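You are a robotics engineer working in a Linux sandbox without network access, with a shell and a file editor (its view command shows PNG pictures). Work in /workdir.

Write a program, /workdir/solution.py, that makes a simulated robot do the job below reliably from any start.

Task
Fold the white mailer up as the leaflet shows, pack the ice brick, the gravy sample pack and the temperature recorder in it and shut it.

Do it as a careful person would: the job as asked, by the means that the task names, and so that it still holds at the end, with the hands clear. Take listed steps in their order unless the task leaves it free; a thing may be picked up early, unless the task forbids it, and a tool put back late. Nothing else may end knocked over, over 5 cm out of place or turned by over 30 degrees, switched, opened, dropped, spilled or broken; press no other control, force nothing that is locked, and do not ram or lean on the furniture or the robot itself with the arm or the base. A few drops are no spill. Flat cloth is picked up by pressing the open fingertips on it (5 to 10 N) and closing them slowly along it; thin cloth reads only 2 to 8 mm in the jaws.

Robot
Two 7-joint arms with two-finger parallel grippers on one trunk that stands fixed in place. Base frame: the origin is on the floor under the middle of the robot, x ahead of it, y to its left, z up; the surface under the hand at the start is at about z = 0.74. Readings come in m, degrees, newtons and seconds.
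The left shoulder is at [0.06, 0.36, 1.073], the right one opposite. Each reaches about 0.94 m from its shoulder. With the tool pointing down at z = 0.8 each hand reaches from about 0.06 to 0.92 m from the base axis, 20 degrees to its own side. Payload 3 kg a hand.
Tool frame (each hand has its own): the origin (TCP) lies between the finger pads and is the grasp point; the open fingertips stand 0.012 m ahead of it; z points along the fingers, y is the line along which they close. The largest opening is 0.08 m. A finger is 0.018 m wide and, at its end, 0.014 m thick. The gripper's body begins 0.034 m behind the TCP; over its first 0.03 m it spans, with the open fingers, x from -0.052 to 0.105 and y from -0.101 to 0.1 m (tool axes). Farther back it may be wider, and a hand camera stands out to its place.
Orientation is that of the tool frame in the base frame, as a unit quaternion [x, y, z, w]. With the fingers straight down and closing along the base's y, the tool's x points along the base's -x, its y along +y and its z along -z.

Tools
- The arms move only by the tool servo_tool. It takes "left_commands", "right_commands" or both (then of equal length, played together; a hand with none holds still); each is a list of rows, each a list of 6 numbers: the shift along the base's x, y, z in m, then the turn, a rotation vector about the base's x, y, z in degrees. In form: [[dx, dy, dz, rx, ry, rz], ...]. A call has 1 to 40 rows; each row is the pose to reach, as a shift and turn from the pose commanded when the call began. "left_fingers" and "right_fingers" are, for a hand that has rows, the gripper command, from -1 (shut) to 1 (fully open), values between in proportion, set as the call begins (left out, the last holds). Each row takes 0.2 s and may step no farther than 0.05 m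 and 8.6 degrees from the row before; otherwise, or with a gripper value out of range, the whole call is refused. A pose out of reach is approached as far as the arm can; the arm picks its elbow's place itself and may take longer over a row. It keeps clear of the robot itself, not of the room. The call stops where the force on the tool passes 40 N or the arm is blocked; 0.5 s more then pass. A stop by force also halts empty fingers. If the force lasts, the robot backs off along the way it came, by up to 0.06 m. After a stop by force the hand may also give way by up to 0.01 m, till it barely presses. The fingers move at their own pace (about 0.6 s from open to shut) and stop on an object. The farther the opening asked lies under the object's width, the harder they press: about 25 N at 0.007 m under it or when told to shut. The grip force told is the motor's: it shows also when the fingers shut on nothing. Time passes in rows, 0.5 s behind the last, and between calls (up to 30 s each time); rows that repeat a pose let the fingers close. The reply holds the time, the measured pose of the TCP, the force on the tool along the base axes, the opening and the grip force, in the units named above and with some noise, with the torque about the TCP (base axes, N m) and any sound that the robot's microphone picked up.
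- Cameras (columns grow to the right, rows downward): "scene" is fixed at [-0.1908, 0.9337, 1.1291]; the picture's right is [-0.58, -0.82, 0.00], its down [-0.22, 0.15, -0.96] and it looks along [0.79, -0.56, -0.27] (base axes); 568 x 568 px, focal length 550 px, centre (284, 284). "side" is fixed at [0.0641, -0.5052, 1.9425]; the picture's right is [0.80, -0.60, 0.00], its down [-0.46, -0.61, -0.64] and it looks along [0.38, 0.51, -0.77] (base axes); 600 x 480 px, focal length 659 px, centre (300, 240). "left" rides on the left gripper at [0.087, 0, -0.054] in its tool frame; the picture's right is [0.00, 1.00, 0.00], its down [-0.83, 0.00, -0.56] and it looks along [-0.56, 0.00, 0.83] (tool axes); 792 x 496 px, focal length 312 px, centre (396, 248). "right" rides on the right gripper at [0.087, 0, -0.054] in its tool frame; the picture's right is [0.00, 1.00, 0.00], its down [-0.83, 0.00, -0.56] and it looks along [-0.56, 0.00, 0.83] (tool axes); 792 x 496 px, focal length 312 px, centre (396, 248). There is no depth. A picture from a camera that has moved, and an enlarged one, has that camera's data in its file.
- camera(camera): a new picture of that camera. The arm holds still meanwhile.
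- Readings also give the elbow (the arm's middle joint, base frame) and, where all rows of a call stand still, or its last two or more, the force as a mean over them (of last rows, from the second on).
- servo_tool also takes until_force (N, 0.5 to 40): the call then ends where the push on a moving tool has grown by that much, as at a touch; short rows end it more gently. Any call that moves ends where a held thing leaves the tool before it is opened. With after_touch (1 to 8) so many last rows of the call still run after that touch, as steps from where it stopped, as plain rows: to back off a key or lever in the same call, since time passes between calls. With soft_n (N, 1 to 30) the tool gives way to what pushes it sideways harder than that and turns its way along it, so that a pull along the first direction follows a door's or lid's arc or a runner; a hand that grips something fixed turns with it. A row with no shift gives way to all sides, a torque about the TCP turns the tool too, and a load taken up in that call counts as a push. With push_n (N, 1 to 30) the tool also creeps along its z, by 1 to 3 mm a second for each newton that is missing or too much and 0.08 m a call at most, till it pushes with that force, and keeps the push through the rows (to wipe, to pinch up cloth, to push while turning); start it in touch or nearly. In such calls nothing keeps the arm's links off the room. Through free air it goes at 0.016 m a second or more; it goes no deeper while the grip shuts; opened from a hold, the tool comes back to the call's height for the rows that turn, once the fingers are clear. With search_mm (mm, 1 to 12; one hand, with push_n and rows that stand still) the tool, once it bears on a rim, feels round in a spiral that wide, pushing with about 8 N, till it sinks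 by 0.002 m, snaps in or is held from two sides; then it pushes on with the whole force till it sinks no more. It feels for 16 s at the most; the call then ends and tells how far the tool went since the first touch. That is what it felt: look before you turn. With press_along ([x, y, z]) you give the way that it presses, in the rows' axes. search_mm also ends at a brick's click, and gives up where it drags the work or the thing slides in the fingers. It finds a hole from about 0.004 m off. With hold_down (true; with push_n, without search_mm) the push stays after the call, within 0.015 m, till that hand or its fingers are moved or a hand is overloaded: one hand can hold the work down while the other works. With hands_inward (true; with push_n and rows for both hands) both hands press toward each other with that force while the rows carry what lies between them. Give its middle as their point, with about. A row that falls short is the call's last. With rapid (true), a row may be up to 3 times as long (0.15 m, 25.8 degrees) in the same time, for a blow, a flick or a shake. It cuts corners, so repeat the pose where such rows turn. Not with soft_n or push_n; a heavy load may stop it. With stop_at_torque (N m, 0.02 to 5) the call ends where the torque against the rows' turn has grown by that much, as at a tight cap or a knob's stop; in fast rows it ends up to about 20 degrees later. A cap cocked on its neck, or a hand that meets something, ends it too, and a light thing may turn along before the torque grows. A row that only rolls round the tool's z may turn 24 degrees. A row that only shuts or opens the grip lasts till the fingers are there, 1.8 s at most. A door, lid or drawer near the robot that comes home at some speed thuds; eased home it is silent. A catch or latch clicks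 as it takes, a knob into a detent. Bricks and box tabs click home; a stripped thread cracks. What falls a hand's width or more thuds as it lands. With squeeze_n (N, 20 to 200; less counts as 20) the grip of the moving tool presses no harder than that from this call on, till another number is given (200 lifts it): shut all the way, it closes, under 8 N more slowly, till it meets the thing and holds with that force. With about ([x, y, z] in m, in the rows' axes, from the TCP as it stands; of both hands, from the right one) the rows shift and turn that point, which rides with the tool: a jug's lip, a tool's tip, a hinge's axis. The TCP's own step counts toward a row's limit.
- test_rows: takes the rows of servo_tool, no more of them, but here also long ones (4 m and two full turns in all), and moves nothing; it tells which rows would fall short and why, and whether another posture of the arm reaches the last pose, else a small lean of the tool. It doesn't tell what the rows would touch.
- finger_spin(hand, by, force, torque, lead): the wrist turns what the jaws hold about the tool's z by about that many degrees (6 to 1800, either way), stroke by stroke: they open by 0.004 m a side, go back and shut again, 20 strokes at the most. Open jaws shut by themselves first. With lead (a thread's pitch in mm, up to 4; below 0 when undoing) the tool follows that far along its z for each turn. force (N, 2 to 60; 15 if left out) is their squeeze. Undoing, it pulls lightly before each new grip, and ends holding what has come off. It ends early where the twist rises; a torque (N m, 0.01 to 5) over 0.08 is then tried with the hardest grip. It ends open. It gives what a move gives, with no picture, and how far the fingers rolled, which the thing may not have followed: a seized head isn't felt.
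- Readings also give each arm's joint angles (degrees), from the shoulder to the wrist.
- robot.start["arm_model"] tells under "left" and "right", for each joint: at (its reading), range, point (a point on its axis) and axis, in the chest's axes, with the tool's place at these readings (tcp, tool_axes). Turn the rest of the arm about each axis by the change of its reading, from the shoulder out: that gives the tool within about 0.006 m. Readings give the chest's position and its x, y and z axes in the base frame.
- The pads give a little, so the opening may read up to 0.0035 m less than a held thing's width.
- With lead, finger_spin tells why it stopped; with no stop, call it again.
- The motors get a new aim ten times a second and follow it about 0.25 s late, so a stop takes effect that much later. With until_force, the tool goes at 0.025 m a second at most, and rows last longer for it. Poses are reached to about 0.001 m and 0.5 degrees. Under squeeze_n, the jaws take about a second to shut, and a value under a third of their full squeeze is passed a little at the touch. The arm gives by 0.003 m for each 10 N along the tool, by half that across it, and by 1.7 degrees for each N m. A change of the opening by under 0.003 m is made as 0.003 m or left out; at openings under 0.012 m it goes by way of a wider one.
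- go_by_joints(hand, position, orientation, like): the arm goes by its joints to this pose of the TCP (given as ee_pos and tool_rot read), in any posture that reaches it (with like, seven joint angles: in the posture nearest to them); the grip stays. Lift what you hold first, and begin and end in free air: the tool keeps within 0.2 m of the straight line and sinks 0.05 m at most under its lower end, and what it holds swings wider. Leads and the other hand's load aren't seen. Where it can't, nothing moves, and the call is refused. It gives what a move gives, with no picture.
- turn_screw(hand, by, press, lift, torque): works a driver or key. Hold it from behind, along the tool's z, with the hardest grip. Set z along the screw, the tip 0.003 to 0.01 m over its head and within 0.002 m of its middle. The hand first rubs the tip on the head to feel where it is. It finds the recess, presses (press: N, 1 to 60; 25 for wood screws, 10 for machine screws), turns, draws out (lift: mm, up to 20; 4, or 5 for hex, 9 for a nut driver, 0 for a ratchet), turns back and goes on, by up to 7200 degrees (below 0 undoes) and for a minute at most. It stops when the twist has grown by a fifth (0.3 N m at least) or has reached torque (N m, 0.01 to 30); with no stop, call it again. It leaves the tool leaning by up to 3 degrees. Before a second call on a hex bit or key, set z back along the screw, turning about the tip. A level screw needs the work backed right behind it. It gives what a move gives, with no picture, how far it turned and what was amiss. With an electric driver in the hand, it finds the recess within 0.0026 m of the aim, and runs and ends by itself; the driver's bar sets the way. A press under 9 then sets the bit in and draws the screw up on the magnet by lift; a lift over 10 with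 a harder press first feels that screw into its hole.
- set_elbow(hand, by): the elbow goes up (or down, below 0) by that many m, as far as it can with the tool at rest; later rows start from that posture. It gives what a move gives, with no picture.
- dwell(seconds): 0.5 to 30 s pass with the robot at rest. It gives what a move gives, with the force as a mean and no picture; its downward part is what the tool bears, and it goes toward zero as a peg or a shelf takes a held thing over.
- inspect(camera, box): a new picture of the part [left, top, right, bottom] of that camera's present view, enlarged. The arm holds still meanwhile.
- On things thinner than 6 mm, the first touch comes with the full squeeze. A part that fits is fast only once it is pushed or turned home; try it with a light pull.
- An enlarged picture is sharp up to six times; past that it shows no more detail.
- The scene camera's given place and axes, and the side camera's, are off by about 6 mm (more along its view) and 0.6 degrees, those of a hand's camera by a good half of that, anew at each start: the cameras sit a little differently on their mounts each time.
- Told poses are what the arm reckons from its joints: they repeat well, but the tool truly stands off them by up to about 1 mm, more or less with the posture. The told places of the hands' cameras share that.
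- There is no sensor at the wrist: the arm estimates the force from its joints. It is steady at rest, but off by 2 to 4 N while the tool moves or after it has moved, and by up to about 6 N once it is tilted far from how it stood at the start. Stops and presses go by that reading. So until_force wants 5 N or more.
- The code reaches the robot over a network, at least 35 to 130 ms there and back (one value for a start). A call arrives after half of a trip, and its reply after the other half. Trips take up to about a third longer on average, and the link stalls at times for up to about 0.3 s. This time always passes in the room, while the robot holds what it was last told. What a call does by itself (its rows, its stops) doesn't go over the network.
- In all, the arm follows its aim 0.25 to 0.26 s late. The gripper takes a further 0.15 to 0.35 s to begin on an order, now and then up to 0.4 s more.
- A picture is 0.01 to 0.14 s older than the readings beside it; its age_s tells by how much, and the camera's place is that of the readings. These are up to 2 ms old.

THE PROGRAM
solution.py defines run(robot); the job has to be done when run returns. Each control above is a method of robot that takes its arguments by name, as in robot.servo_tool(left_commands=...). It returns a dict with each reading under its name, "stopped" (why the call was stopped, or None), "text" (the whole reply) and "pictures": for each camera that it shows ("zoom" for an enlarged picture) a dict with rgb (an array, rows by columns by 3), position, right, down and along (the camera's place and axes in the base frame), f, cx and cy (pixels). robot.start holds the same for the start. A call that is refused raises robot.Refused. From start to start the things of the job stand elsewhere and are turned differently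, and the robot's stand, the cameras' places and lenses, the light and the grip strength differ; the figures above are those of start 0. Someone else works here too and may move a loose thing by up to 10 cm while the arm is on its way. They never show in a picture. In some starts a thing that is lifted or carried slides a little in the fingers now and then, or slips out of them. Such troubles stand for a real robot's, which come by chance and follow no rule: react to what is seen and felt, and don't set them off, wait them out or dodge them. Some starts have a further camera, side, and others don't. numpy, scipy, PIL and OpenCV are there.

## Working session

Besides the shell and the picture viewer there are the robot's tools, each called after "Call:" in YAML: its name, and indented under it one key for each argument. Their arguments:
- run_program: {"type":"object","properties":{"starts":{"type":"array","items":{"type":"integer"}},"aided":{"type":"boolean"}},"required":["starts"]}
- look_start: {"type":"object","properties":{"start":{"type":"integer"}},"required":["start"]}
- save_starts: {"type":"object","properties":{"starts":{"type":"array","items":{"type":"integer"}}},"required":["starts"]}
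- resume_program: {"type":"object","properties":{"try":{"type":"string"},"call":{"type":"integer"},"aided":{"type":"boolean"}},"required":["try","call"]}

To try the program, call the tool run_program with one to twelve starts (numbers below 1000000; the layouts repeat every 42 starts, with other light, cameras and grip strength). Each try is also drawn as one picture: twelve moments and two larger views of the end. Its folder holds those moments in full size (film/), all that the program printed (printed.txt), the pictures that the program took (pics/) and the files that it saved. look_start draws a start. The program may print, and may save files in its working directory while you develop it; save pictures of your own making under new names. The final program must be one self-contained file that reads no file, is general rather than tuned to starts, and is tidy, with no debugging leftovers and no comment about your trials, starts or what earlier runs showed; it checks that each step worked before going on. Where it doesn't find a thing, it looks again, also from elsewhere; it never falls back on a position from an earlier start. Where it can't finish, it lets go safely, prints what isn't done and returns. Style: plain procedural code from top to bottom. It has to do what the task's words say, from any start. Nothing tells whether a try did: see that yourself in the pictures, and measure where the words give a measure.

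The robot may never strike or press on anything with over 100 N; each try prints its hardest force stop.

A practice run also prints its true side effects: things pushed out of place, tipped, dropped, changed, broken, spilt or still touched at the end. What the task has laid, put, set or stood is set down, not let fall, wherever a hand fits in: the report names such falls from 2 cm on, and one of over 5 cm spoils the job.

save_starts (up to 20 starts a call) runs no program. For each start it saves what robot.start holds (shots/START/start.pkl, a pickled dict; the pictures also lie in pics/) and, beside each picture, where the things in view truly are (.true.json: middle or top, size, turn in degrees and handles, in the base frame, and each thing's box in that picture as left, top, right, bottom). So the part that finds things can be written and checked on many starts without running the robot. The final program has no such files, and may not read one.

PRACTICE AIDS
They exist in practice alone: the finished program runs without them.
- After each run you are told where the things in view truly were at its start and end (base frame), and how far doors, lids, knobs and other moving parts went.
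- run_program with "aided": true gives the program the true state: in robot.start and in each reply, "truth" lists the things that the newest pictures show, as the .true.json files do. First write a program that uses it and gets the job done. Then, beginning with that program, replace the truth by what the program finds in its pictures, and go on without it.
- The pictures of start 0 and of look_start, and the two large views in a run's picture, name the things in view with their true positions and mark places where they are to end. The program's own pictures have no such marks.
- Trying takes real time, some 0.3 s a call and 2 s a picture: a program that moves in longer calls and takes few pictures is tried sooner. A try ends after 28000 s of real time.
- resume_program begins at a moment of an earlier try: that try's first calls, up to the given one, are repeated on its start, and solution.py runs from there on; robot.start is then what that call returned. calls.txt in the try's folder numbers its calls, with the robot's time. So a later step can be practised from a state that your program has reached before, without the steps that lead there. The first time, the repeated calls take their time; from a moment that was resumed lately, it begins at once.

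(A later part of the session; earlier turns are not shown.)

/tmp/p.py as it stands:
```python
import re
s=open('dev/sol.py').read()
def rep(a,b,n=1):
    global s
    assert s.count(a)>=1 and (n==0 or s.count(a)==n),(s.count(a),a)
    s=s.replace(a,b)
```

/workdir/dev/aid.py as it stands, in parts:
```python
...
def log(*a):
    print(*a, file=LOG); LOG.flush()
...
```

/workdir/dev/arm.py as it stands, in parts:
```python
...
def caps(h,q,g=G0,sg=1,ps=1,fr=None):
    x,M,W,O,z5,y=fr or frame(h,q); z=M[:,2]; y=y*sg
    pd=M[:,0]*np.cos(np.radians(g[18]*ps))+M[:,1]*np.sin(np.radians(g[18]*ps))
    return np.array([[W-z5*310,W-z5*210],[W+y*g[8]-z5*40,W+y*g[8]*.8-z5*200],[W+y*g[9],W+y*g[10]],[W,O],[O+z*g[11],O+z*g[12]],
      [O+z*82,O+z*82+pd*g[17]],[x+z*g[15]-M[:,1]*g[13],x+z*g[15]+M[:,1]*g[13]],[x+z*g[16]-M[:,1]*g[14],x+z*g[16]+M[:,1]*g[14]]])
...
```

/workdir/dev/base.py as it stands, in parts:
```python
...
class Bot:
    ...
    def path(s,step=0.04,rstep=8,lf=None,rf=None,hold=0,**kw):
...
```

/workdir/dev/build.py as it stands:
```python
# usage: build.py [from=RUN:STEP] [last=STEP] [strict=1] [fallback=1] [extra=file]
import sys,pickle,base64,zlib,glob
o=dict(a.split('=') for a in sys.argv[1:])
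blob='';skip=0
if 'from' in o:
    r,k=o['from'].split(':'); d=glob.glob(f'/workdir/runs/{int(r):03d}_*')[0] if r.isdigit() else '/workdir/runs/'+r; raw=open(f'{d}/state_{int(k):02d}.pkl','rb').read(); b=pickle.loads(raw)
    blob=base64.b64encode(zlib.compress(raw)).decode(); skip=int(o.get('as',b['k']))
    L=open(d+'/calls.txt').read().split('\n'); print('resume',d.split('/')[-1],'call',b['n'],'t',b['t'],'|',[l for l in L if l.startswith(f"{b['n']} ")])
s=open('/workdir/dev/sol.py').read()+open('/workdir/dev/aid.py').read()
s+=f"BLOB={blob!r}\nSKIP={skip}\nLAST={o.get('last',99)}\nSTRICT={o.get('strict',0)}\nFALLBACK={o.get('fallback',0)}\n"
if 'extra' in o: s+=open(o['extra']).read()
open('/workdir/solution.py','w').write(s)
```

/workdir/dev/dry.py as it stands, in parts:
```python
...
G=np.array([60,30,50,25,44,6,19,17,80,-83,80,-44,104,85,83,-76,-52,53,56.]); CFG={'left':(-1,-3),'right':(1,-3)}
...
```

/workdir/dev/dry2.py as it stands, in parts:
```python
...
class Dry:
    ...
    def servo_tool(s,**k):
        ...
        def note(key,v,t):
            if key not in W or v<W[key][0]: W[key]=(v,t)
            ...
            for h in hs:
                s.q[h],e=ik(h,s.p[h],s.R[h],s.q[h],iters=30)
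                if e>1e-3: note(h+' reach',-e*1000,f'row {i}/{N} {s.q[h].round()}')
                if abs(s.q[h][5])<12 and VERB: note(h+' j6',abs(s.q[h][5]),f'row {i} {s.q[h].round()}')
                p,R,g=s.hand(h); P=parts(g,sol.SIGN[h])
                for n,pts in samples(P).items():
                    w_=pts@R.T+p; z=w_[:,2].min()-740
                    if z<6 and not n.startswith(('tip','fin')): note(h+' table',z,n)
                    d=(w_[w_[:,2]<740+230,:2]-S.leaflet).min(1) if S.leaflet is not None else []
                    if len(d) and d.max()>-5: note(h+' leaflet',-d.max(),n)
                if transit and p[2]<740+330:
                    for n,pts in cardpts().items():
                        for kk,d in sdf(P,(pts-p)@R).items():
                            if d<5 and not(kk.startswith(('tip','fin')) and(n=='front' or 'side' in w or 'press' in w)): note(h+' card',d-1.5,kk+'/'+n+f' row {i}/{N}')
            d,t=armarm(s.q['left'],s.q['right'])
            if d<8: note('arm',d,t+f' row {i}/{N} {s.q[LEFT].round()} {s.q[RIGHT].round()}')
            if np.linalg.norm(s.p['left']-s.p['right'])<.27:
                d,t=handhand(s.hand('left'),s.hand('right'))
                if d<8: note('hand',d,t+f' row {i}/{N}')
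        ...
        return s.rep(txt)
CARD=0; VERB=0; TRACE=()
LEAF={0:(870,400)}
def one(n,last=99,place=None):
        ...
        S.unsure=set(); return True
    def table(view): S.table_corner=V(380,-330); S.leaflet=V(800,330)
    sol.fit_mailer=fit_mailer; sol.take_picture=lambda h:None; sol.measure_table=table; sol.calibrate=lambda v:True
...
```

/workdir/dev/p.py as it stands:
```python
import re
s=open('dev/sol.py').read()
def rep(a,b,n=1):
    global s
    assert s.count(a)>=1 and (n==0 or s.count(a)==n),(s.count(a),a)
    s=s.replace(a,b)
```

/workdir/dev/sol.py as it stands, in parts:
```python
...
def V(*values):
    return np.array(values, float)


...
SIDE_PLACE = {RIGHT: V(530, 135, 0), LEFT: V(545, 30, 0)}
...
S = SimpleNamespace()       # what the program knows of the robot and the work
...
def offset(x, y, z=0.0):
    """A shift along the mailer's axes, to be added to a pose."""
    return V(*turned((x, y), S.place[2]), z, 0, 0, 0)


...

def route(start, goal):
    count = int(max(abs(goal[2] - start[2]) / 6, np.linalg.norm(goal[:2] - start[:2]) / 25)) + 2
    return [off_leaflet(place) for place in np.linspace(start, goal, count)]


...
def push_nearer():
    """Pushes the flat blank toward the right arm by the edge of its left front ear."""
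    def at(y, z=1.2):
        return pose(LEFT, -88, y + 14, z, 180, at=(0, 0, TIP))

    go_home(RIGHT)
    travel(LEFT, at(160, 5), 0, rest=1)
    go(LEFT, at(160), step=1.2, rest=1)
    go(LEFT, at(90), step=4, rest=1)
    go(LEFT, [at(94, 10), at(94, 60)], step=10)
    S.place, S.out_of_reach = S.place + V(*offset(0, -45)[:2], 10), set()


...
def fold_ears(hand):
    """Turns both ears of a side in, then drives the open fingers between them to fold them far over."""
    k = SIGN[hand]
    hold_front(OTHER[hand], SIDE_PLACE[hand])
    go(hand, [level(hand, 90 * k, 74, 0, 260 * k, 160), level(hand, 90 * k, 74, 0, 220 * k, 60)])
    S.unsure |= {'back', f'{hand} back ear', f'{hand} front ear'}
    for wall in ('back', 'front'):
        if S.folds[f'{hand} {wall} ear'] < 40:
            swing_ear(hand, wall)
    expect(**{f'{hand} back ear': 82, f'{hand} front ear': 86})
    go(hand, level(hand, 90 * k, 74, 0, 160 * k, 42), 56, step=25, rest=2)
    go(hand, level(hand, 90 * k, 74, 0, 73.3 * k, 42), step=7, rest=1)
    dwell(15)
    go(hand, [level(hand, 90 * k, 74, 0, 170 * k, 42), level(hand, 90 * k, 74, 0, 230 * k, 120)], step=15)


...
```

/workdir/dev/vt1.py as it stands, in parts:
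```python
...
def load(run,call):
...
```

View /tmp/d22.png

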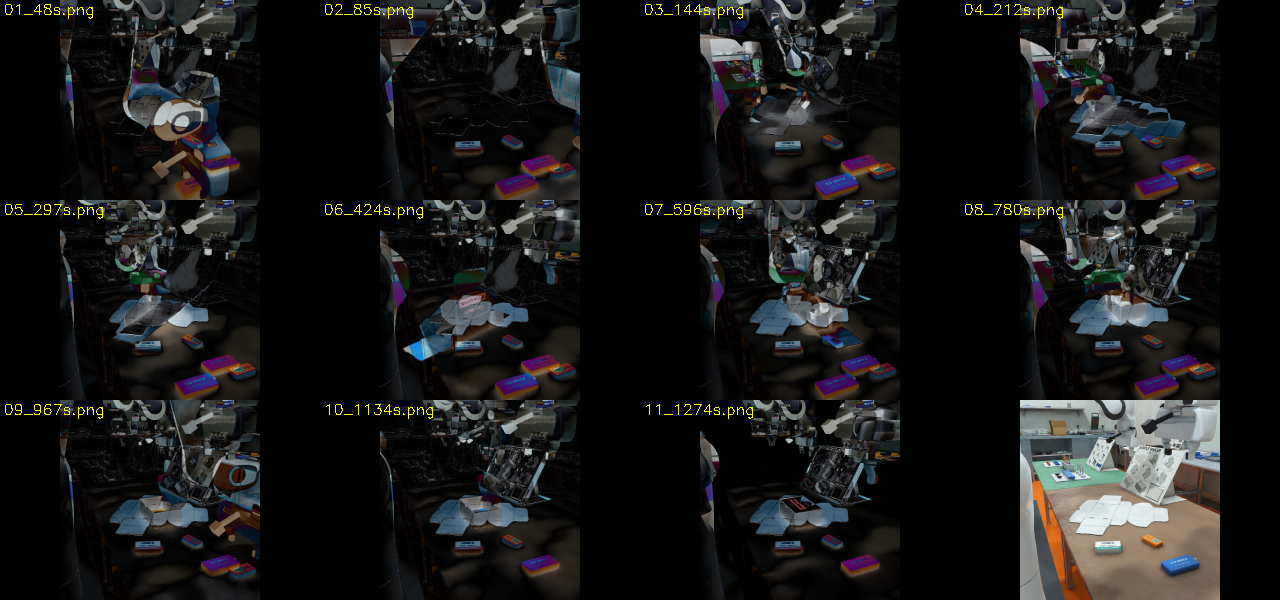

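View /tmp/d26.png

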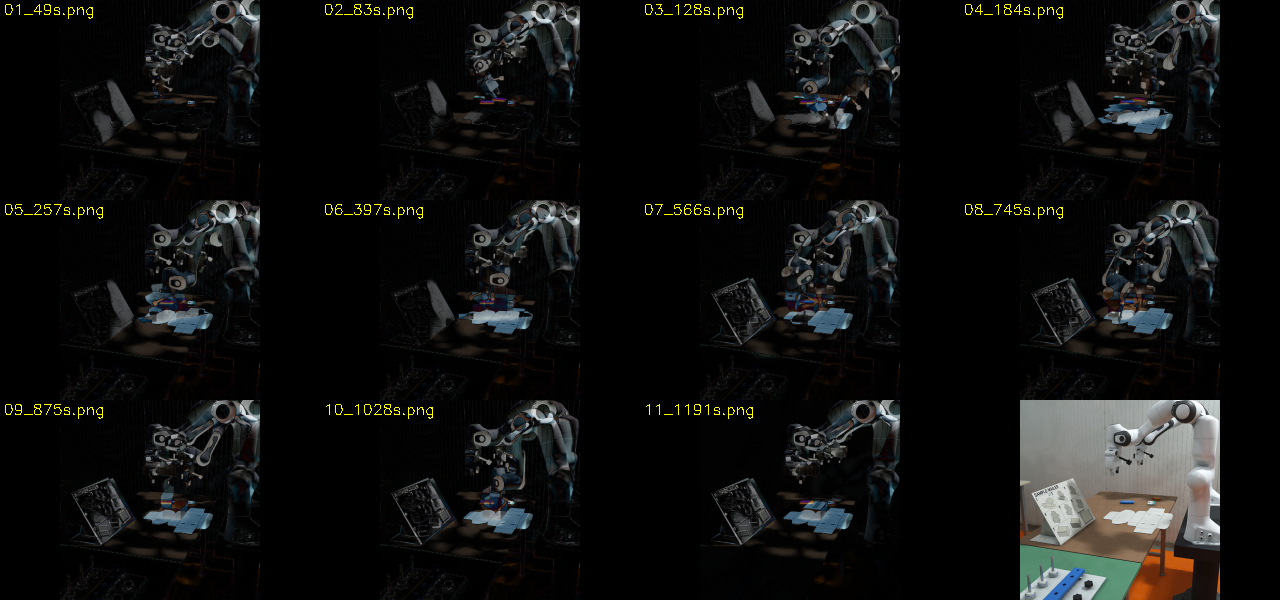

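Call:
save_starts:
  starts: [20,21,22,23,24,25,26,27,28,29,30,31]

```text
shots/20: start.pkl, pics/000_scene.true.json, pics/000_right.true.json, pics/000_left.true.json, pics/000_side.true.json
shots/21: start.pkl, pics/000_scene.true.json, pics/000_right.true.json, pics/000_left.true.json, pics/000_side.true.json
shots/22: start.pkl, pics/000_scene.true.json, pics/000_right.true.json, pics/000_left.true.json, pics/000_side.true.json
shots/23: start.pkl, pics/000_scene.true.json, pics/000_right.true.json, pics/000_left.true.json, pics/000_side.true.json
shots/24: start.pkl, pics/000_scene.true.json, pics/000_right.true.json, pics/000_left.true.json, pics/000_side.true.json
shots/25: start.pkl, pics/000_scene.true.json, pics/000_right.true.json, pics/000_left.true.json, pics/000_side.true.json
shots/26: start.pkl, pics/000_scene.true.json, pics/000_right.true.json, pics/000_left.true.json, pics/000_side.true.json
shots/27: start.pkl, pics/000_scene.true.json, pics/000_right.true.json, pics/000_left.true.json, pics/000_side.true.json
shots/28: start.pkl, pics/000_scene.true.json, pics/000_right.true.json, pics/000_left.true.json, pics/000_side.true.json
shots/29: start.pkl, pics/000_scene.true.json, pics/000_right.true.json, pics/000_left.true.json, pics/000_side.true.json
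shots/30: start.pkl, pics/000_scene.true.json, pics/000_right.true.json, pics/000_left.true.json, pics/000_side.true.json
shots/31: start.pkl, pics/000_scene.true.json, pics/000_right.true.json, pics/000_left.true.json, pics/000_side.true.json
```

```bash
cd /workdir; grep -h '^==' runs/088_start22/log.txt | sed -n 5,11p; grep -h '^==' runs/088_start26/log.txt | sed -n 5,11p; sed -n 1,60p dev/dry.py | cut -c1-220; cat dev/arm.py | cut -c1-200 | head -40
```

```text
== 4 fold_back () after call 132 t=299.4
== 5 fold_ears ('right',) after call 172 t=415.6
== 6 fold_ears ('left',) after call 206 t=510.0
== 7 raise_side ('left',) after call 238 t=600.4
== 8 raise_side ('right',) after call 253 t=637.5
== 9 roll_side ('right',) after call 280 t=700.1
== 10 roll_side ('left',) after call 304 t=771.2
== 4 fold_back () after call 114 t=258.4
== 5 fold_ears ('right',) after call 154 t=375.9
== 6 fold_ears ('left',) after call 188 t=468.0
== 7 raise_side ('left',) after call 220 t=557.7
== 8 raise_side ('right',) after call 231 t=590.1
== 9 roll_side ('right',) after call 258 t=651.4
== 10 roll_side ('left',) after call 279 t=708.9
import numpy as np,sys,pickle,json,importlib.util
sys.path.insert(0,'/workdir/dev')
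from kin import fk,ik
from arm import caps,segd,NAMES,frame
import model
from scipy.spatial.transform import Rotation as Rot
G=np.array([60,30,50,25,44,6,19,17,80,-83,80,-44,104,85,83,-76,-52,53,56.]); CFG={'left':(-1,-3),'right':(1,-3)}
def parts(gap,k=0):
    g=gap/2; I=np.eye(3); ry=lambda a:Rot.from_euler('y',a,degrees=True).as_matrix(); rx=lambda a:Rot.from_euler('x',a,degrees=True).as_matrix()
    P={'body':((0,0,-47),(21,101,13),I),'body2':((0,0,-83),(31,101,23),I),'aux':((-42,0,-62),(10,13,18),I),'cam':((87,0,-54),(13,13,15),ry(-34)),
       'strut':((60,0,-83),(34,5,5),ry(-35)),'wrist':((0,0,-180),(42,42,75),I)}
    if k: P['bulge']=((0,k*55,-140),(26,33,27),I)
    for s in(1,-1):
        P[f'tip{s}']=((0,s*(g+7),3),(9,7,9),I); P[f'fin{s}']=((0,s*(g+15),-20),(10,6,16),rx(22*s))
    return {k:(np.array(c,float),np.array(h,float),R) for k,(c,h,R) in P.items()}
def samples(P):
    o={}
    for k,(c,h,R) in P.items():
        ax=[np.linspace(-x,x,max(2,int(2*x/14)+1)) for x in h]
        o[k]=np.stack(np.meshgrid(*ax),-1).reshape(-1,3)@R.T+c
    return o
def sdf(P,pts):
    o={}
    for k,(c,h,R) in P.items():
        d=np.abs((pts-c)@R)-h; o[k]=(np.linalg.norm(np.maximum(d,0),axis=1)+np.minimum(d.max(1),0)).min()
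    return o
def handhand(a,b):
    best=(1e9,'')
    for (p1,R1,g1),(p2,R2,g2),sg in((a,b,1),(b,a,-1)):
        for k,s in samples(parts(g1,sg)).items():
            for k2,d in sdf(parts(g2,-sg),(s@R1.T+p1-p2)@R2).items():
                if d<best[0]: best=(d,k+'/'+k2)
    return best
def cardpts(ang,box):
    R0=Rot.from_euler('z',box[2],degrees=True); T=model.frames(ang,(box[0]/1000,box[1]/1000,.74),R0); o={}
    import cv2
    for n,(_,_,_,poly) in model.PAN.items():
        if n not in CP:
            poly=np.array(poly,float); e=[a+(b-a)*t for a,b in zip(poly,np.roll(poly,1,0)) for t in np.linspace(0,1,int(np.linalg.norm(a-b)/5)+2)]
            g=[(x,y) for x in np.arange(poly[:,0].min(),poly[:,0].max(),7) for y in np.arange(poly[:,1].min(),poly[:,1].max(),7) if cv2.pointPolygonTest(poly.astype(np.float32),(x,y),False)>0]
            CP[n]=np.c_[np.array(e+g),np.zeros(len(e)+len(g))]
        o[n]=CP[n]@T[n][0].T+T[n][1]*1000
    return o
CP={}
def handcard(hand,ang,box,lim=4,k=0):
    p,R,g=hand; P=parts(g,k); out=[]
    for n,pts in cardpts(ang,box).items():
        for k,d in sdf(P,(pts-p)@R).items():
            if d-1.5<lim: out.append(f'{k}/{n}:{d-1.5:.0f}')
    return out
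def armarm(ql,qr):
    m=segd(caps('left',ql,G,*CFG['left']),caps('right',qr,G,*CFG['right']))-G[:8,None]-G[None,:8]
    return m.min()-5,NAMES[m.argmin()//8]+'/'+NAMES[m.argmin()%8]
REP={}
class Refused(Exception): pass
class Dry:
    Refused=Refused
    def __init__(s,n):
        s.start=pickle.load(open(f'/workdir/shots/{n}/start.pkl','rb')); st=s.start
        s.q={h:np.array(st[h+'_joint angles']) for h in CFG}; s.p={h:np.array(st[h+'_ee_pos']) for h in CFG}; s.R={h:Rot.from_quat(st[h+'_tool_rot']) for h in CFG}; s.g={h:80 for h in CFG}
import numpy as np,sys
sys.path.insert(0,'/workdir/dev')
from kin import fk,ik
def segd(A,B):
    # A (n,2,3), B (m,2,3) -> (n,m) distances
    p=A[:,None,0];d1=A[:,None,1]-p;q=B[None,:,0];d2=B[None,:,1]-q;r=p-q
    a=(d1*d1).sum(-1)+1e-9;e=(d2*d2).sum(-1)+1e-9;f=(d2*r).sum(-1);c=(d1*r).sum(-1);b=(d1*d2).sum(-1)
    s=np.clip((b*f-c*e)/(a*e-b*b+1e-9),0,1);t=np.clip((b*s+f)/e,0,1);s=np.clip((b*t-c)/a,0,1);t=np.clip((b*s+f)/e,0,1)
    return np.linalg.norm(r+d1*s[...,None]-d2*t[...,None],axis=-1)
def frame(h,q):
    x,M,P,A=fk(h,q,True); x=x*1000;P=P*1000
    n=np.cross(A[4],A[5]); t=np.linalg.solve(np.c_[A[4],-A[5],n],P[5]-P[4]); W=P[4]+t[0]*A[4]
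    z=M[:,2]; O=x+z*((W-x)@z); z5=A[4]*np.sign(A[4]@(W-P[3]))
    x6=(O-W)/np.linalg.norm(O-W); y=np.cross(z,x6)
    return x,M,W,O,z5,y
NAMES=['fore','bar','j6','l6','l7','pilot','handU','handL']
G0=np.array([60,30,50,45,45,25,35,22, 80,-40,80,-50,70,72,80,-75,-50,70,45.])
def caps(h,q,g=G0,sg=1,ps=1,fr=None):
    x,M,W,O,z5,y=fr or frame(h,q); z=M[:,2]; y=y*sg
    pd=M[:,0]*np.cos(np.radians(g[18]*ps))+M[:,1]*np.sin(np.radians(g[18]*ps))
    return np.array([[W-z5*310,W-z5*210],[W+y*g[8]-z5*40,W+y*g[8]*.8-z5*200],[W+y*g[9],W+y*g[10]],[W,O],[O+z*g[11],O+z*g[12]],
      [O+z*82,O+z*82+pd*g[17]],[x+z*g[15]-M[:,1]*g[13],x+z*g[15]+M[:,1]*g[13]],[x+z*g[16]-M[:,1]*g[14],x+z*g[16]+M[:,1]*g[14]]])
if __name__=='__main__':
    import pickle
    from scipy.optimize import least_squares
    D=pickle.load(open('/workdir/runs/027_start13/meet.pkl','rb'))
    D=[d for d in D if 'passed its limit' not in d['text']]; print(len(D))
    FR=[{h:frame(h,d[h+'_joint angles']) for h in('left','right')} for d in D]
    print(np.linalg.norm(FR[0]['left'][3]-FR[0]['left'][0]),np.linalg.norm(FR[0]['left'][3]-FR[0]['left'][2]))
    def res(g,cfg,full=False):
        o=[segd(caps('left',0,g,cfg[0],cfg[2],f['left']),caps('right',0,g,cfg[1],cfg[3],f['right']))-g[:8,None]-g[None,:8] for f in FR]
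        return o if full else np.r_[[m.min()-5 for m in o],(g-G0)*0.08]
    best=[]
    import itertools
    for cfg in itertools.product((1,-1),(1,-1),(1,-1,3,-3),(1,-1,3,-3)):
        if abs(cfg[2])!=abs(cfg[3]): continue
        r=least_squares(res,G0,args=(cfg,),loss='soft_l1',f_scale=3,max_nfev=12); best.append((r.cost,cfg,r.x))
    best.sort(key=lambda b:b[0])
    for b in best[:4]: print(round(b[0]),b[1],b[2].round())
    c,cfg,g=best[0]
```

```bash
cd /workdir; python3 - <<'E'
import json,glob
for n in range(32):
    T={}
    for c in('scene','left','right','side'):
        try:
            for t in json.load(open(f'shots/{n}/pics/000_{c}.true.json'))['things']: T[t['name']]=t
        except Exception: pass
    t=T.get('leaflet'); 
    cal=[l for f in sorted(glob.glob(f'runs/08*_start{n}/log.txt')+glob.glob(f'runs/08*_start{n+42}/log.txt')+glob.glob(f'runs/078_start{n}/log.txt')) for l in open(f) if l.startswith('CAL')]
    print(n, None if not t else (t['centre'],t['yaw']), t['size'] if n<2 else '', cal[-1].split('table')[1].strip() if cal else '')
E
```

```text
Traceback (most recent call last):
  File "<stdin>", line 10, in <module>
TypeError: 'NoneType' object is not subscriptable
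```

View /workdir/runs/088_start26/film/07_566s.png

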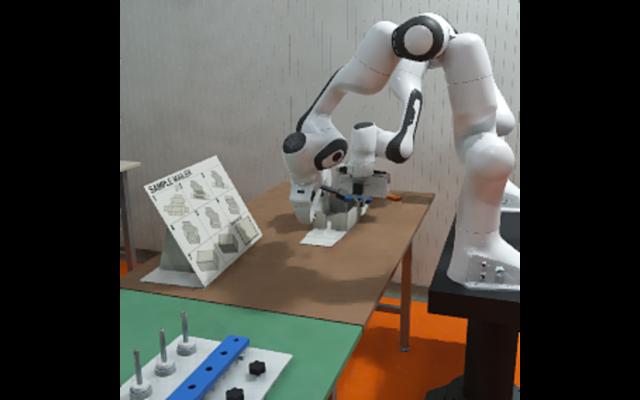

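```bash
cd /workdir; python3 - <<'E'
import json,glob
for n in range(32):
    T={}
    for c in('scene','left','right','side'):
        try:
            for t in json.load(open(f'shots/{n}/pics/000_{c}.true.json'))['things']: T[t['name']]=t
        except Exception: pass
    t=T.get('leaflet'); 
    cal=[l for f in sorted(glob.glob(f'runs/08*_start{n}/log.txt')+glob.glob(f'runs/08*_start{n+42}/log.txt')+glob.glob(f'runs/078_start{n}/log.txt')) for l in open(f) if l.startswith('CAL')]
    print(n, None if not t else (t['centre'],t['yaw'],t['size'] if n in(22,26) else ''), cal[-1].split('table')[1].strip() if cal else '')
E
```

```text
0 None [ 372. -496.] leaflet [828. 344.]
1 None [ 300. -540.] leaflet [748. 248.]
2 None [ 376. -560.] leaflet [864. 284.]
3 None [ 332. -536.] leaflet [824. 268.]
4 None [ 300. -488.] leaflet [708. 372.]
5 None [ 300. -480.] leaflet [772. 368.]
6 None [ 328. -484.] leaflet [760. 348.]
7 None [ 328. -484.] leaflet [748. 360.]
8 None [ 376. -500.] leaflet [804. 336.]
9 None [ 376. -540.] leaflet [784. 220.]
10 None [ 428. -468.] leaflet [876. 500.]
11 None [ 332. -460.] leaflet [788. 384.]
12 None [ 380. -464.] leaflet [788. 360.]
13 None [ 324. -492.] leaflet [820. 300.]
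14 None [ 300. -448.] leaflet [768. 300.]
15 None [ 424. -520.] leaflet [868. 420.]
16 None [ 300. -492.] leaflet [764. 372.]
17 None [ 324. -540.] leaflet [756. 220.]
18 None [ 380. -516.] leaflet [860. 300.]
19 None [ 376. -520.] leaflet [756. 324.]
20 None [ 332. -516.] leaflet [808. 276.]
21 None [ 380. -520.] leaflet [856. 292.]
22 ([0.805, 0.357, 0.873], -85.0, [0.42, 0.193, 0.265]) [ 300. -560.] leaflet [700. 148.]
23 None [ 380. -460.] leaflet [836. 392.]
24 None [ 372. -464.] leaflet [860. 416.]
25 None [ 324. -508.] leaflet [824. 292.]
26 ([0.805, 0.462, 0.873], -91.0, [0.42, 0.193, 0.265]) [ 320. -544.] leaflet [708. 260.]
27 None [ 328. -472.] leaflet [808. 404.]
28 None [ 332. -488.] leaflet [800. 316.]
29 None [ 424. -560.] leaflet [840. 316.]
30 None [ 332. -488.] leaflet [788. 288.]
31 None [ 372. -560.] leaflet [860. 284.]
```

```bash
cd /workdir; python3 - <<'E'
s=open('dev/dry2.py').read()
s=s.replace("""                    d=(w_[w_[:,2]<740+230,:2]-S.leaflet).min(1) if S.leaflet is not None else []
                    if len(d) and d.max()>-5: note(h+' leaflet',-d.max(),n)
""","""                    d=leafd(w_)
                    if d<LM: note(h+' leaflet',d,n)
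                from arm import caps,NAMES
                from dry import G,CFG
                for c_,r_,n in zip(caps(h,s.q[h],G,*CFG[h]),G[:6],NAMES):
                    d=leafd(np.linspace(*c_,5))-r_
                    if d<LM: note(h+' leaflet',d,n)
""")
s=s.replace("CARD=0; VERB=0","""LM=25; LEAFLET=(800,330)
def leafd(w):
    z=w[:,2]-740; x=w[:,0]-LEAFLET[0]-8; y=w[:,1]-LEAFLET[1]-8
    q=np.c_[(0.55*z-x)/1.14,-y,z-265]
    return (np.linalg.norm(np.maximum(q,0),axis=1)+np.minimum(q.max(1),0)).min()
CARD=0; VERB=0""").replace("S.leaflet=V(800,330)","S.leaflet=V(*LEAFLET)").replace("[:7]\n","[:NREP]\n").replace("LEAF={0:(870,400)}","NREP=7")
open('dev/dry2.py','w').write(s)
E
cat > /tmp/lf.py <<'E'
import sys; sys.path.insert(0,'/workdir/dev')
import dry2, sol, numpy as np, io, contextlib
from multiprocessing import Pool
def job(a):
    n,dry2.LEAFLET=a[:2]; dry2.NREP=60
    with contextlib.redirect_stdout(io.StringIO()):
        o=dry2.one(n,99,place=a[2] if len(a)>2 else None)
    return '\n'.join(l[:170] for l in o.split('\n'))
if __name__=='__main__':
    for o in Pool(2,maxtasksperchild=1).imap(job,eval(sys.argv[1])): print(o,flush=True)
E
time OMP_NUM_THREADS=1 python3 /tmp/lf.py "[(22,(700,148)),(26,(708,260))]"
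```

```text
start 22 [444. 190. -33.] calls 339 t 964
  swing_ear:1290<fold_ears:1303 left leaflet -32 body2
  swing_ear:1291<fold_ears:1303 left leaflet -26 body2
  roll_side:1378 arm 3 j6/l7 row 14/15 [ 44.  30. -15. 127.  17.  25.  16.] [ 18.  27.  17. 131. -22.  24. -37.]
  roll_side:1379 arm 4 j6/l7 row 0/7 [ 44.  30. -15. 127.  17.  25.  16.] [ 18.  27.  17. 131. -22.  24. -37.]
  roll_side:1380 arm 7 j6/l7 row 0/6 [ 43.  30. -14. 128.  17.  24.  15.] [ 18.  27.  17. 131. -22.  24. -37.]
start 26 [361. 145.   1.] calls 329 t 945
  press:393<fold_back:1255 left leaflet 22 cam
  press:396<fold_back:1255 left leaflet 22 cam
  press:401<fold_back:1255 left leaflet 22 cam
  press:403<fold_back:1255 left leaflet 22 cam
  unpress:412<fold_back:1269 left leaflet 22 cam
  go_home:373<fold_back:1270 left leaflet 23 cam
  swing_ear:1290<fold_ears:1303 left leaflet -22 body2
  swing_ear:1291<fold_ears:1303 left leaflet 7 body2
  roll_side:1378 arm 3 j6/l7 row 14/15 [ 44.  30. -15. 127.  17.  25.  16.] [ 18.  27.  17. 131. -22.  24. -37.]
  roll_side:1379 arm 4 j6/l7 row 0/7 [ 44.  30. -15. 127.  17.  25.  16.] [ 18.  27.  17. 131. -22.  24. -37.]
  roll_side:1380 arm 7 j6/l7 row 0/6 [ 43.  30. -14. 128.  17.  24.  15.] [ 18.  27.  17. 131. -22.  24. -37.]
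real	0m35.251s
user	1m4.080s
sys	0m0.312s
```

```bash
cd /workdir; python3 - <<'E'
exec(open('/workdir/dev/p.py').read())
print(s.count('SIDE_PLACE[hand]'))
s=s.replace('SIDE_PLACE[hand]','side_place(hand)')
rep('''def route(start, goal):''','''def side_place(hand):
    """Where a hand works on its side of the mailer, with room for it in front of the leaflet."""
    return np.minimum(SIDE_PLACE[hand], (S.leaflet[0] - 200, np.inf, np.inf))


def route(start, goal):''')
rep("S.place + V(*offset(0, -45)[:2], 10), set()","S.place + V(*offset(15, -50)[:2], 9), set()")
open('/workdir/dev/sol.py','w').write(s)
E
time OMP_NUM_THREADS=1 python3 /tmp/lf.py "[(22,(700,148)),(26,(708,260)),(22,(680,150)),(1,(748,248)),(17,(756,220)),(4,(708,372))]" | grep -v 'press:39\|press:40\|unpress'
```

```text
3
start 22 [444. 190. -33.] calls 339 t 964
  swing_ear:1295<fold_ears:1308 left leaflet 8 body2
  swing_ear:1296<fold_ears:1308 left leaflet 13 body2
  roll_side:1383 arm 6 j6/l7 row 14/15 [ 47.  25. -15. 135.  18.  21.  17.] [ 19.  23.  18. 137. -24.  20. -32.]
  roll_side:1384 arm 7 j6/l7 row 0/7 [ 47.  26. -15. 135.  18.  21.  17.] [ 19.  23.  18. 137. -24.  20. -32.]
start 26 [361. 145.   1.] calls 329 t 945
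  go_home:373<fold_back:1275 left leaflet 23 cam
  swing_ear:1295<fold_ears:1308 left leaflet 10 body2
  swing_ear:1296<fold_ears:1308 left leaflet 23 body2
  roll_side:1383 arm 5 j6/l7 row 14/15 [ 47.  26. -15. 134.  18.  22.  17.] [ 19.  24.  18. 136. -23.  21. -33.]
  roll_side:1384 arm 6 j6/l7 row 0/7 [ 47.  26. -15. 134.  18.  22.  17.] [ 19.  24.  18. 136. -23.  21. -33.]
start 22 [444. 190. -33.] calls 339 t 964
  crease_back:1231 arm 6 pilot/j6 row 0/3 [  44.   33.  -12.   96.   -1.   76. -107.] [ 17.  38.  12. 119.  46.  15. -99.]
  crease_back:1236 arm 6 pilot/j6 row 0/10 [  44.   33.  -12.   96.   -1.   76. -107.] [ 17.  38.  12. 119.  46.  15. -99.]
  swing_ear:1295<fold_ears:1308 left leaflet 8 body2
  swing_ear:1296<fold_ears:1308 left leaflet 13 body2
start 1 [435. 200. -12.] calls 329 t 942
  fold_back:1269 arm -12 fore/j6 row 28/30 [-129.  -58.  137.   95.   53.   64. -170.] [ 61.  40. -20. 106.  46.  39.  74.]
  fold_back:1270 arm -10 fore/j6 row 0/19 [-129.  -58.  137.   95.   53.   64. -170.] [ 61.  41. -20. 106.  46.  39.  73.]
  fold_back:1272 arm -14 fore/j6 row 2/17 [-129.  -58.  137.   95.   53.   64. -170.] [ 55.  39. -16. 107.  52.  40.  66.]
  swing_ear:1295<fold_ears:1308 left leaflet 11 body2
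  swing_ear:1296<fold_ears:1308 left leaflet 17 body2
  roll_side:1383 arm 3 j6/l7 row 14/15 [ 44.  30. -15. 127.  17.  25.  16.] [ 18.  27.  17. 131. -22.  24. -37.]
  roll_side:1384 arm 4 j6/l7 row 0/7 [ 44.  30. -15. 127.  17.  25.  16.] [ 18.  27.  17. 131. -22.  24. -37.]
  roll_side:1385 arm 7 j6/l7 row 0/6 [ 43.  30. -14. 128.  17.  24.  15.] [ 18.  27.  17. 131. -22.  24. -37.]
start 17 [561. 145. -10.] calls 328 t 945
  swing_ear:1295<fold_ears:1308 left leaflet 17 body2
  swing_ear:1296<fold_ears:1308 left leaflet 23 body2
  roll_side:1383 arm 3 j6/l7 row 14/15 [ 44.  30. -15. 127.  17.  25.  16.] [ 18.  27.  17. 131. -22.  24. -37.]
  roll_side:1384 arm 4 j6/l7 row 0/7 [ 44.  30. -15. 127.  17.  25.  16.] [ 18.  27.  17. 131. -22.  24. -37.]
  roll_side:1385 arm 7 j6/l7 row 0/6 [ 43.  30. -14. 128.  17.  24.  15.] [ 18.  27.  17. 131. -22.  24. -37.]
start 4 [382. 284.  18.] calls 339 t 973
  roll_side:1383 arm 5 j6/l7 row 14/15 [ 47.  26. -15. 134.  18.  22.  17.] [ 19.  24.  18. 136. -23.  21. -33.]
  roll_side:1384 arm 6 j6/l7 row 0/7 [ 47.  26. -15. 134.  18.  22.  17.] [ 19.  24.  18. 136. -23.  21. -33.]
real	2m2.305s
user	3m44.494s
sys	0m0.460s
```

```bash
cd /workdir
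cp dev/sol.py dev/sol_091.py; python3 dev/build.py; python3 -c "import ast;ast.parse(open('solution.py').read())"
```

```text
(no output)
```

Call:
run_program:
  starts: [64,66,68,73,65,42,43,46,47,49,52,54]

```text
start 64: the program ran to its end; ended at 1200 s after 469 calls; force stops 0; side effects: none; picture: runs/092_start64/film.png
truly, at the start (base frame, m): white mailer middle [0.444, 0.19, 0.741], turned -123.0 degrees; ice brick middle [0.504, -0.32, 0.748], turned 0.0 degrees; white mailer inside top [0.447, 0.187, 0.743], turned -123.0 degrees; gravy sample pack middle [0.341, -0.143, 0.748], turned 160.0 degrees; temperature recorder middle [0.498, -0.167, 0.748], turned 106.0 degrees; white mailer left back ear middle [0.587, 0.241, 0.741], turned to 0.0 degrees (shut 90.0, open 0.0); white mailer left lid wing middle [0.661, 0.183, 0.741], turned to 0.0 degrees (shut 90.0, open 0.0); white mailer back wall middle [0.522, 0.139, 0.741], turned to -0.0 degrees (shut 90.0, open 0.0); white mailer lid middle [0.599, 0.089, 0.741], turned to -0.0 degrees (shut 90.0, open 0.0); white mailer left outer wall middle [0.516, 0.301, 0.741], turned to -0.0 degrees (shut 90.0, open 0.0); white mailer left wall top middle [0.537, 0.333, 0.741], turned to 0.0 degrees (shut 90.0, open 0.0); leaflet middle [0.805, 0.357, 0.873], turned -85.0 degrees; white mailer left inner wall middle [0.557, 0.364, 0.741], turned to 0.0 degrees (shut 90.0, open 0.0); white mailer tuck flap middle [0.673, 0.04, 0.741], turned to -0.0 degrees (shut 90.0, open 0.0); white mailer right lid wing middle [0.538, -0.006, 0.741], turned to 0.0 degrees (shut 90.0, open 0.0); white mailer right back ear middle [0.455, 0.038, 0.741], turned to 0.0 degrees (shut 90.0, open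 0.0)
truly, at the end (base frame, m): white mailer middle [0.467, 0.082, 0.741], turned -92.0 degrees; ice brick middle [0.47, 0.11, 0.751], turned 0.0 degrees; white mailer inside top [0.471, 0.082, 0.743], turned -92.0 degrees; gravy sample pack middle [0.469, 0.054, 0.751], turned 178.0 degrees; temperature recorder middle [0.472, 0.082, 0.768], turned -2.0 degrees; white mailer left wall top middle [0.47, 0.177, 0.811], turned to 88.8 degrees (shut 90.0, open 0.0); white mailer left outer wall middle [0.47, 0.18, 0.776], turned to 89.6 degrees (shut 90.0, open 0.0); white mailer left lid wing middle [0.471, 0.169, 0.782], turned to 89.2 degrees (shut 90.0, open 0.0); white mailer left front ear middle [0.437, 0.178, 0.775], turned to 89.5 degrees (shut 90.0, open 0.0); white mailer left inner wall middle [0.47, 0.173, 0.777], turned to 90.6 degrees (shut 90.0, open 0.0); white mailer left back ear middle [0.502, 0.176, 0.774], turned to 89.5 degrees (shut 90.0, open 0.0); leaflet middle [0.805, 0.357, 0.873], turned -85.0 degrees; white mailer lid middle [0.467, 0.082, 0.808], turned to 91.3 degrees (shut 90.0, open 0.0); white mailer front wall middle [0.408, 0.084, 0.776], turned to 89.3 degrees (shut 90.0, open 0.0); white mailer tuck flap middle [0.411, 0.083, 0.775], turned to 88.3 degrees (shut 90.0, open 0.0); white mailer back wall middle [0.525, 0.08, 0.776], turned to 91.0 degrees (shut 90.0, open 0.0)
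truly, parts that move: white mailer left back ear turns from 90 (shut) to 0 (open) degrees: 0 at the start, -58 to 137.4 on the way, 89.5 at the end; white mailer left lid wing turns from 90 (shut) to 0 (open) degrees: 0 at the start, 0 to 156.4 on the way, 89.2 at the end; white mailer back wall turns from 90 (shut) to 0 (open) degrees: -0 at the start, -0 to 156 on the way, 91 at the end; white mailer lid turns from 90 (shut) to 0 (open) degrees: -0 at the start, -1.3 to 91.3 on the way, 91.3 at the end; white mailer left outer wall turns from 90 (shut) to 0 (open) degrees: -0 at the start, -0.6 to 90.4 on the way, 89.6 at the end; white mailer left wall top turns from 90 (shut) to 0 (open) degrees: 0 at the start, -0.4 to 99.6 on the way, 88.8 at the end; white mailer left inner wall turns from 90 (shut) to 0 (open) degrees: 0 at the start, 0 to 106.8 on the way, 90.6 at the end; white mailer tuck flap turns from 90 (shut) to 0 (open) degrees: -0 at the start, -0 to 111.8 on the way, 88.3 at the end
The mailer is folded, packed and shut.

start 66: the program ran to its end; ended at 1420 s after 593 calls; force stops 0; side effects: none; picture: runs/092_start66/film.png
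truly, at the start (base frame, m): white mailer middle [0.543, 0.3, 0.741], turned -120.0 degrees; ice brick middle [0.456, -0.079, 0.748], turned -102.0 degrees; white mailer inside top [0.547, 0.298, 0.743], turned -120.0 degrees; gravy sample pack middle [0.592, -0.045, 0.748], turned 60.0 degrees; temperature recorder middle [0.735, -0.112, 0.748], turned -5.0 degrees; white mailer left outer wall middle [0.61, 0.415, 0.741], turned to -0.0 degrees (shut 90.0, open 0.0); white mailer front wall middle [0.463, 0.347, 0.741], turned to 0.0 degrees (shut 90.0, open 0.0); white mailer left front ear middle [0.525, 0.451, 0.741], turned to -0.0 degrees (shut 90.0, open 0.0); white mailer back wall middle [0.624, 0.253, 0.741], turned to -0.0 degrees (shut 90.0, open 0.0); white mailer left wall top middle [0.63, 0.448, 0.741], turned to 0.0 degrees (shut 90.0, open 0.0); white mailer left back ear middle [0.684, 0.358, 0.741], turned to 0.0 degrees (shut 90.0, open 0.0); white mailer left inner wall middle [0.648, 0.48, 0.741], turned to 0.0 degrees (shut 90.0, open 0.0); white mailer right outer wall middle [0.476, 0.185, 0.741], turned to -0.0 degrees (shut 90.0, open 0.0); white mailer right front ear middle [0.402, 0.242, 0.741], turned to -0.0 degrees (shut 90.0, open 0.0); white mailer right back ear middle [0.561, 0.149, 0.741], turned to 0.0 degrees (shut 90.0, open 0.0); white mailer lid middle [0.703, 0.206, 0.741], turned to -0.0 degrees (shut 90.0, open 0.0)
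truly, at the end (base frame, m): white mailer middle [0.548, 0.082, 0.741], turned -89.0 degrees; ice brick middle [0.549, 0.109, 0.751], turned -179.0 degrees; white mailer inside top [0.552, 0.082, 0.743], turned -89.0 degrees; gravy sample pack middle [0.553, 0.052, 0.751], turned 1.0 degrees; temperature recorder middle [0.553, 0.081, 0.768], turned 1.0 degrees; white mailer left wall top middle [0.546, 0.177, 0.811], turned to 89.1 degrees (shut 90.0, open 0.0); white mailer left front ear middle [0.513, 0.176, 0.775], turned to 89.5 degrees (shut 90.0, open 0.0); white mailer left outer wall middle [0.546, 0.18, 0.776], turned to 89.6 degrees (shut 90.0, open 0.0); white mailer left inner wall middle [0.546, 0.173, 0.777], turned to 90.3 degrees (shut 90.0, open 0.0); white mailer left lid wing middle [0.547, 0.167, 0.783], turned to 93.1 degrees (shut 90.0, open 0.0); white mailer left back ear middle [0.578, 0.177, 0.774], turned to 89.5 degrees (shut 90.0, open 0.0); white mailer lid middle [0.548, 0.082, 0.808], turned to 91.3 degrees (shut 90.0, open 0.0); white mailer front wall middle [0.488, 0.08, 0.776], turned to 89.3 degrees (shut 90.0, open 0.0); white mailer tuck flap middle [0.491, 0.08, 0.775], turned to 88.4 degrees (shut 90.0, open 0.0); white mailer back wall middle [0.606, 0.083, 0.776], turned to 91.0 degrees (shut 90.0, open 0.0)
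truly, parts that move: white mailer left outer wall turns from 90 (shut) to 0 (open) degrees: -0 at the start, -0.7 to 90.4 on the way, 89.6 at the end; white mailer front wall turns from 90 (shut) to 0 (open) degrees: 0 at the start, 0 to 108.8 on the way, 89.3 at the end; white mailer left front ear turns from 90 (shut) to 0 (open) degrees: -0 at the start, -0 to 147.1 on the way, 89.5 at the end; white mailer back wall turns from 90 (shut) to 0 (open) degrees: -0 at the start, -0 to 155.4 on the way, 91 at the end; white mailer left wall top turns from 90 (shut) to 0 (open) degrees: 0 at the start, -0.5 to 99.7 on the way, 89.1 at the end; white mailer left back ear turns from 90 (shut) to 0 (open) degrees: 0 at the start, -56.2 to 135.4 on the way, 89.5 at the end; white mailer left inner wall turns from 90 (shut) to 0 (open) degrees: 0 at the start, 0 to 106.6 on the way, 90.3 at the end; white mailer right outer wall turns from 90 (shut) to 0 (open) degrees: -0 at the start, -4.4 to 90.4 on the way, 89.6 at the end
Setback: stopped in row 8 (right hand): the held thing left the tool; the commanded pose is now the measured one
Setback: the fingers met something over the ice brick
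Setback: stopped in row 10 (right hand): the held thing left the tool; the commanded pose is now the measured one
Setback: stopped in row 7 (right hand): the held thing left the tool; the commanded pose is now the measured one
The mailer is folded, packed and shut.

start 68: the program ran to its end; ended at 1167 s after 450 calls; force stops 0; side effects: none; picture: runs/092_start68/film.png
truly, at the start (base frame, m): white mailer middle [0.361, 0.145, 0.741], turned -89.0 degrees; ice brick middle [0.619, -0.164, 0.748], turned -163.0 degrees; white mailer inside top [0.365, 0.145, 0.743], turned -89.0 degrees; gravy sample pack middle [0.434, -0.187, 0.748], turned 98.0 degrees; temperature recorder middle [0.424, -0.334, 0.748], turned 142.0 degrees; white mailer lid middle [0.547, 0.149, 0.741], turned to -0.0 degrees (shut 90.0, open 0.0); white mailer back wall middle [0.455, 0.147, 0.741], turned to -0.0 degrees (shut 90.0, open 0.0); white mailer left lid wing middle [0.545, 0.261, 0.741], turned to 0.0 degrees (shut 90.0, open 0.0); white mailer left back ear middle [0.451, 0.268, 0.741], turned to 0.0 degrees (shut 90.0, open 0.0); white mailer tuck flap middle [0.635, 0.151, 0.741], turned to -0.0 degrees (shut 90.0, open 0.0); white mailer right lid wing middle [0.549, 0.036, 0.741], turned to 0.0 degrees (shut 90.0, open 0.0); white mailer right back ear middle [0.456, 0.026, 0.741], turned to 0.0 degrees (shut 90.0, open 0.0); white mailer left outer wall middle [0.359, 0.278, 0.741], turned to -0.0 degrees (shut 90.0, open 0.0); white mailer left wall top middle [0.358, 0.316, 0.741], turned to 0.0 degrees (shut 90.0, open 0.0); white mailer left inner wall middle [0.357, 0.353, 0.741], turned to 0.0 degrees (shut 90.0, open 0.0); white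 mailer right outer wall middle [0.364, 0.012, 0.741], turned to -0.0 degrees (shut 90.0, open 0.0)
truly, at the end (base frame, m): white mailer middle [0.492, 0.083, 0.741], turned -89.0 degrees; ice brick middle [0.494, 0.112, 0.751], turned -179.0 degrees; white mailer inside top [0.496, 0.083, 0.743], turned -89.0 degrees; gravy sample pack middle [0.496, 0.055, 0.751], turned 1.0 degrees; temperature recorder middle [0.495, 0.083, 0.768], turned -178.0 degrees; white mailer left wall top middle [0.491, 0.178, 0.811], turned to 88.8 degrees (shut 90.0, open 0.0); white mailer left outer wall middle [0.491, 0.181, 0.776], turned to 89.6 degrees (shut 90.0, open 0.0); white mailer left front ear middle [0.458, 0.178, 0.775], turned to 89.5 degrees (shut 90.0, open 0.0); white mailer left lid wing middle [0.492, 0.169, 0.782], turned to 92.5 degrees (shut 90.0, open 0.0); white mailer left inner wall middle [0.491, 0.174, 0.777], turned to 90.6 degrees (shut 90.0, open 0.0); white mailer left back ear middle [0.523, 0.178, 0.774], turned to 89.5 degrees (shut 90.0, open 0.0); leaflet middle [0.807, 0.462, 0.873], turned -90.0 degrees; white mailer lid middle [0.492, 0.083, 0.808], turned to 91.3 degrees (shut 90.0, open 0.0); white mailer front wall middle [0.432, 0.082, 0.776], turned to 89.3 degrees (shut 90.0, open 0.0); white mailer tuck flap middle [0.435, 0.082, 0.775], turned to 88.3 degrees (shut 90.0, open 0.0); white mailer back wall middle [0.55, 0.083, 0.776], turned to 91.0 degrees (shut 90.0, open 0.0)
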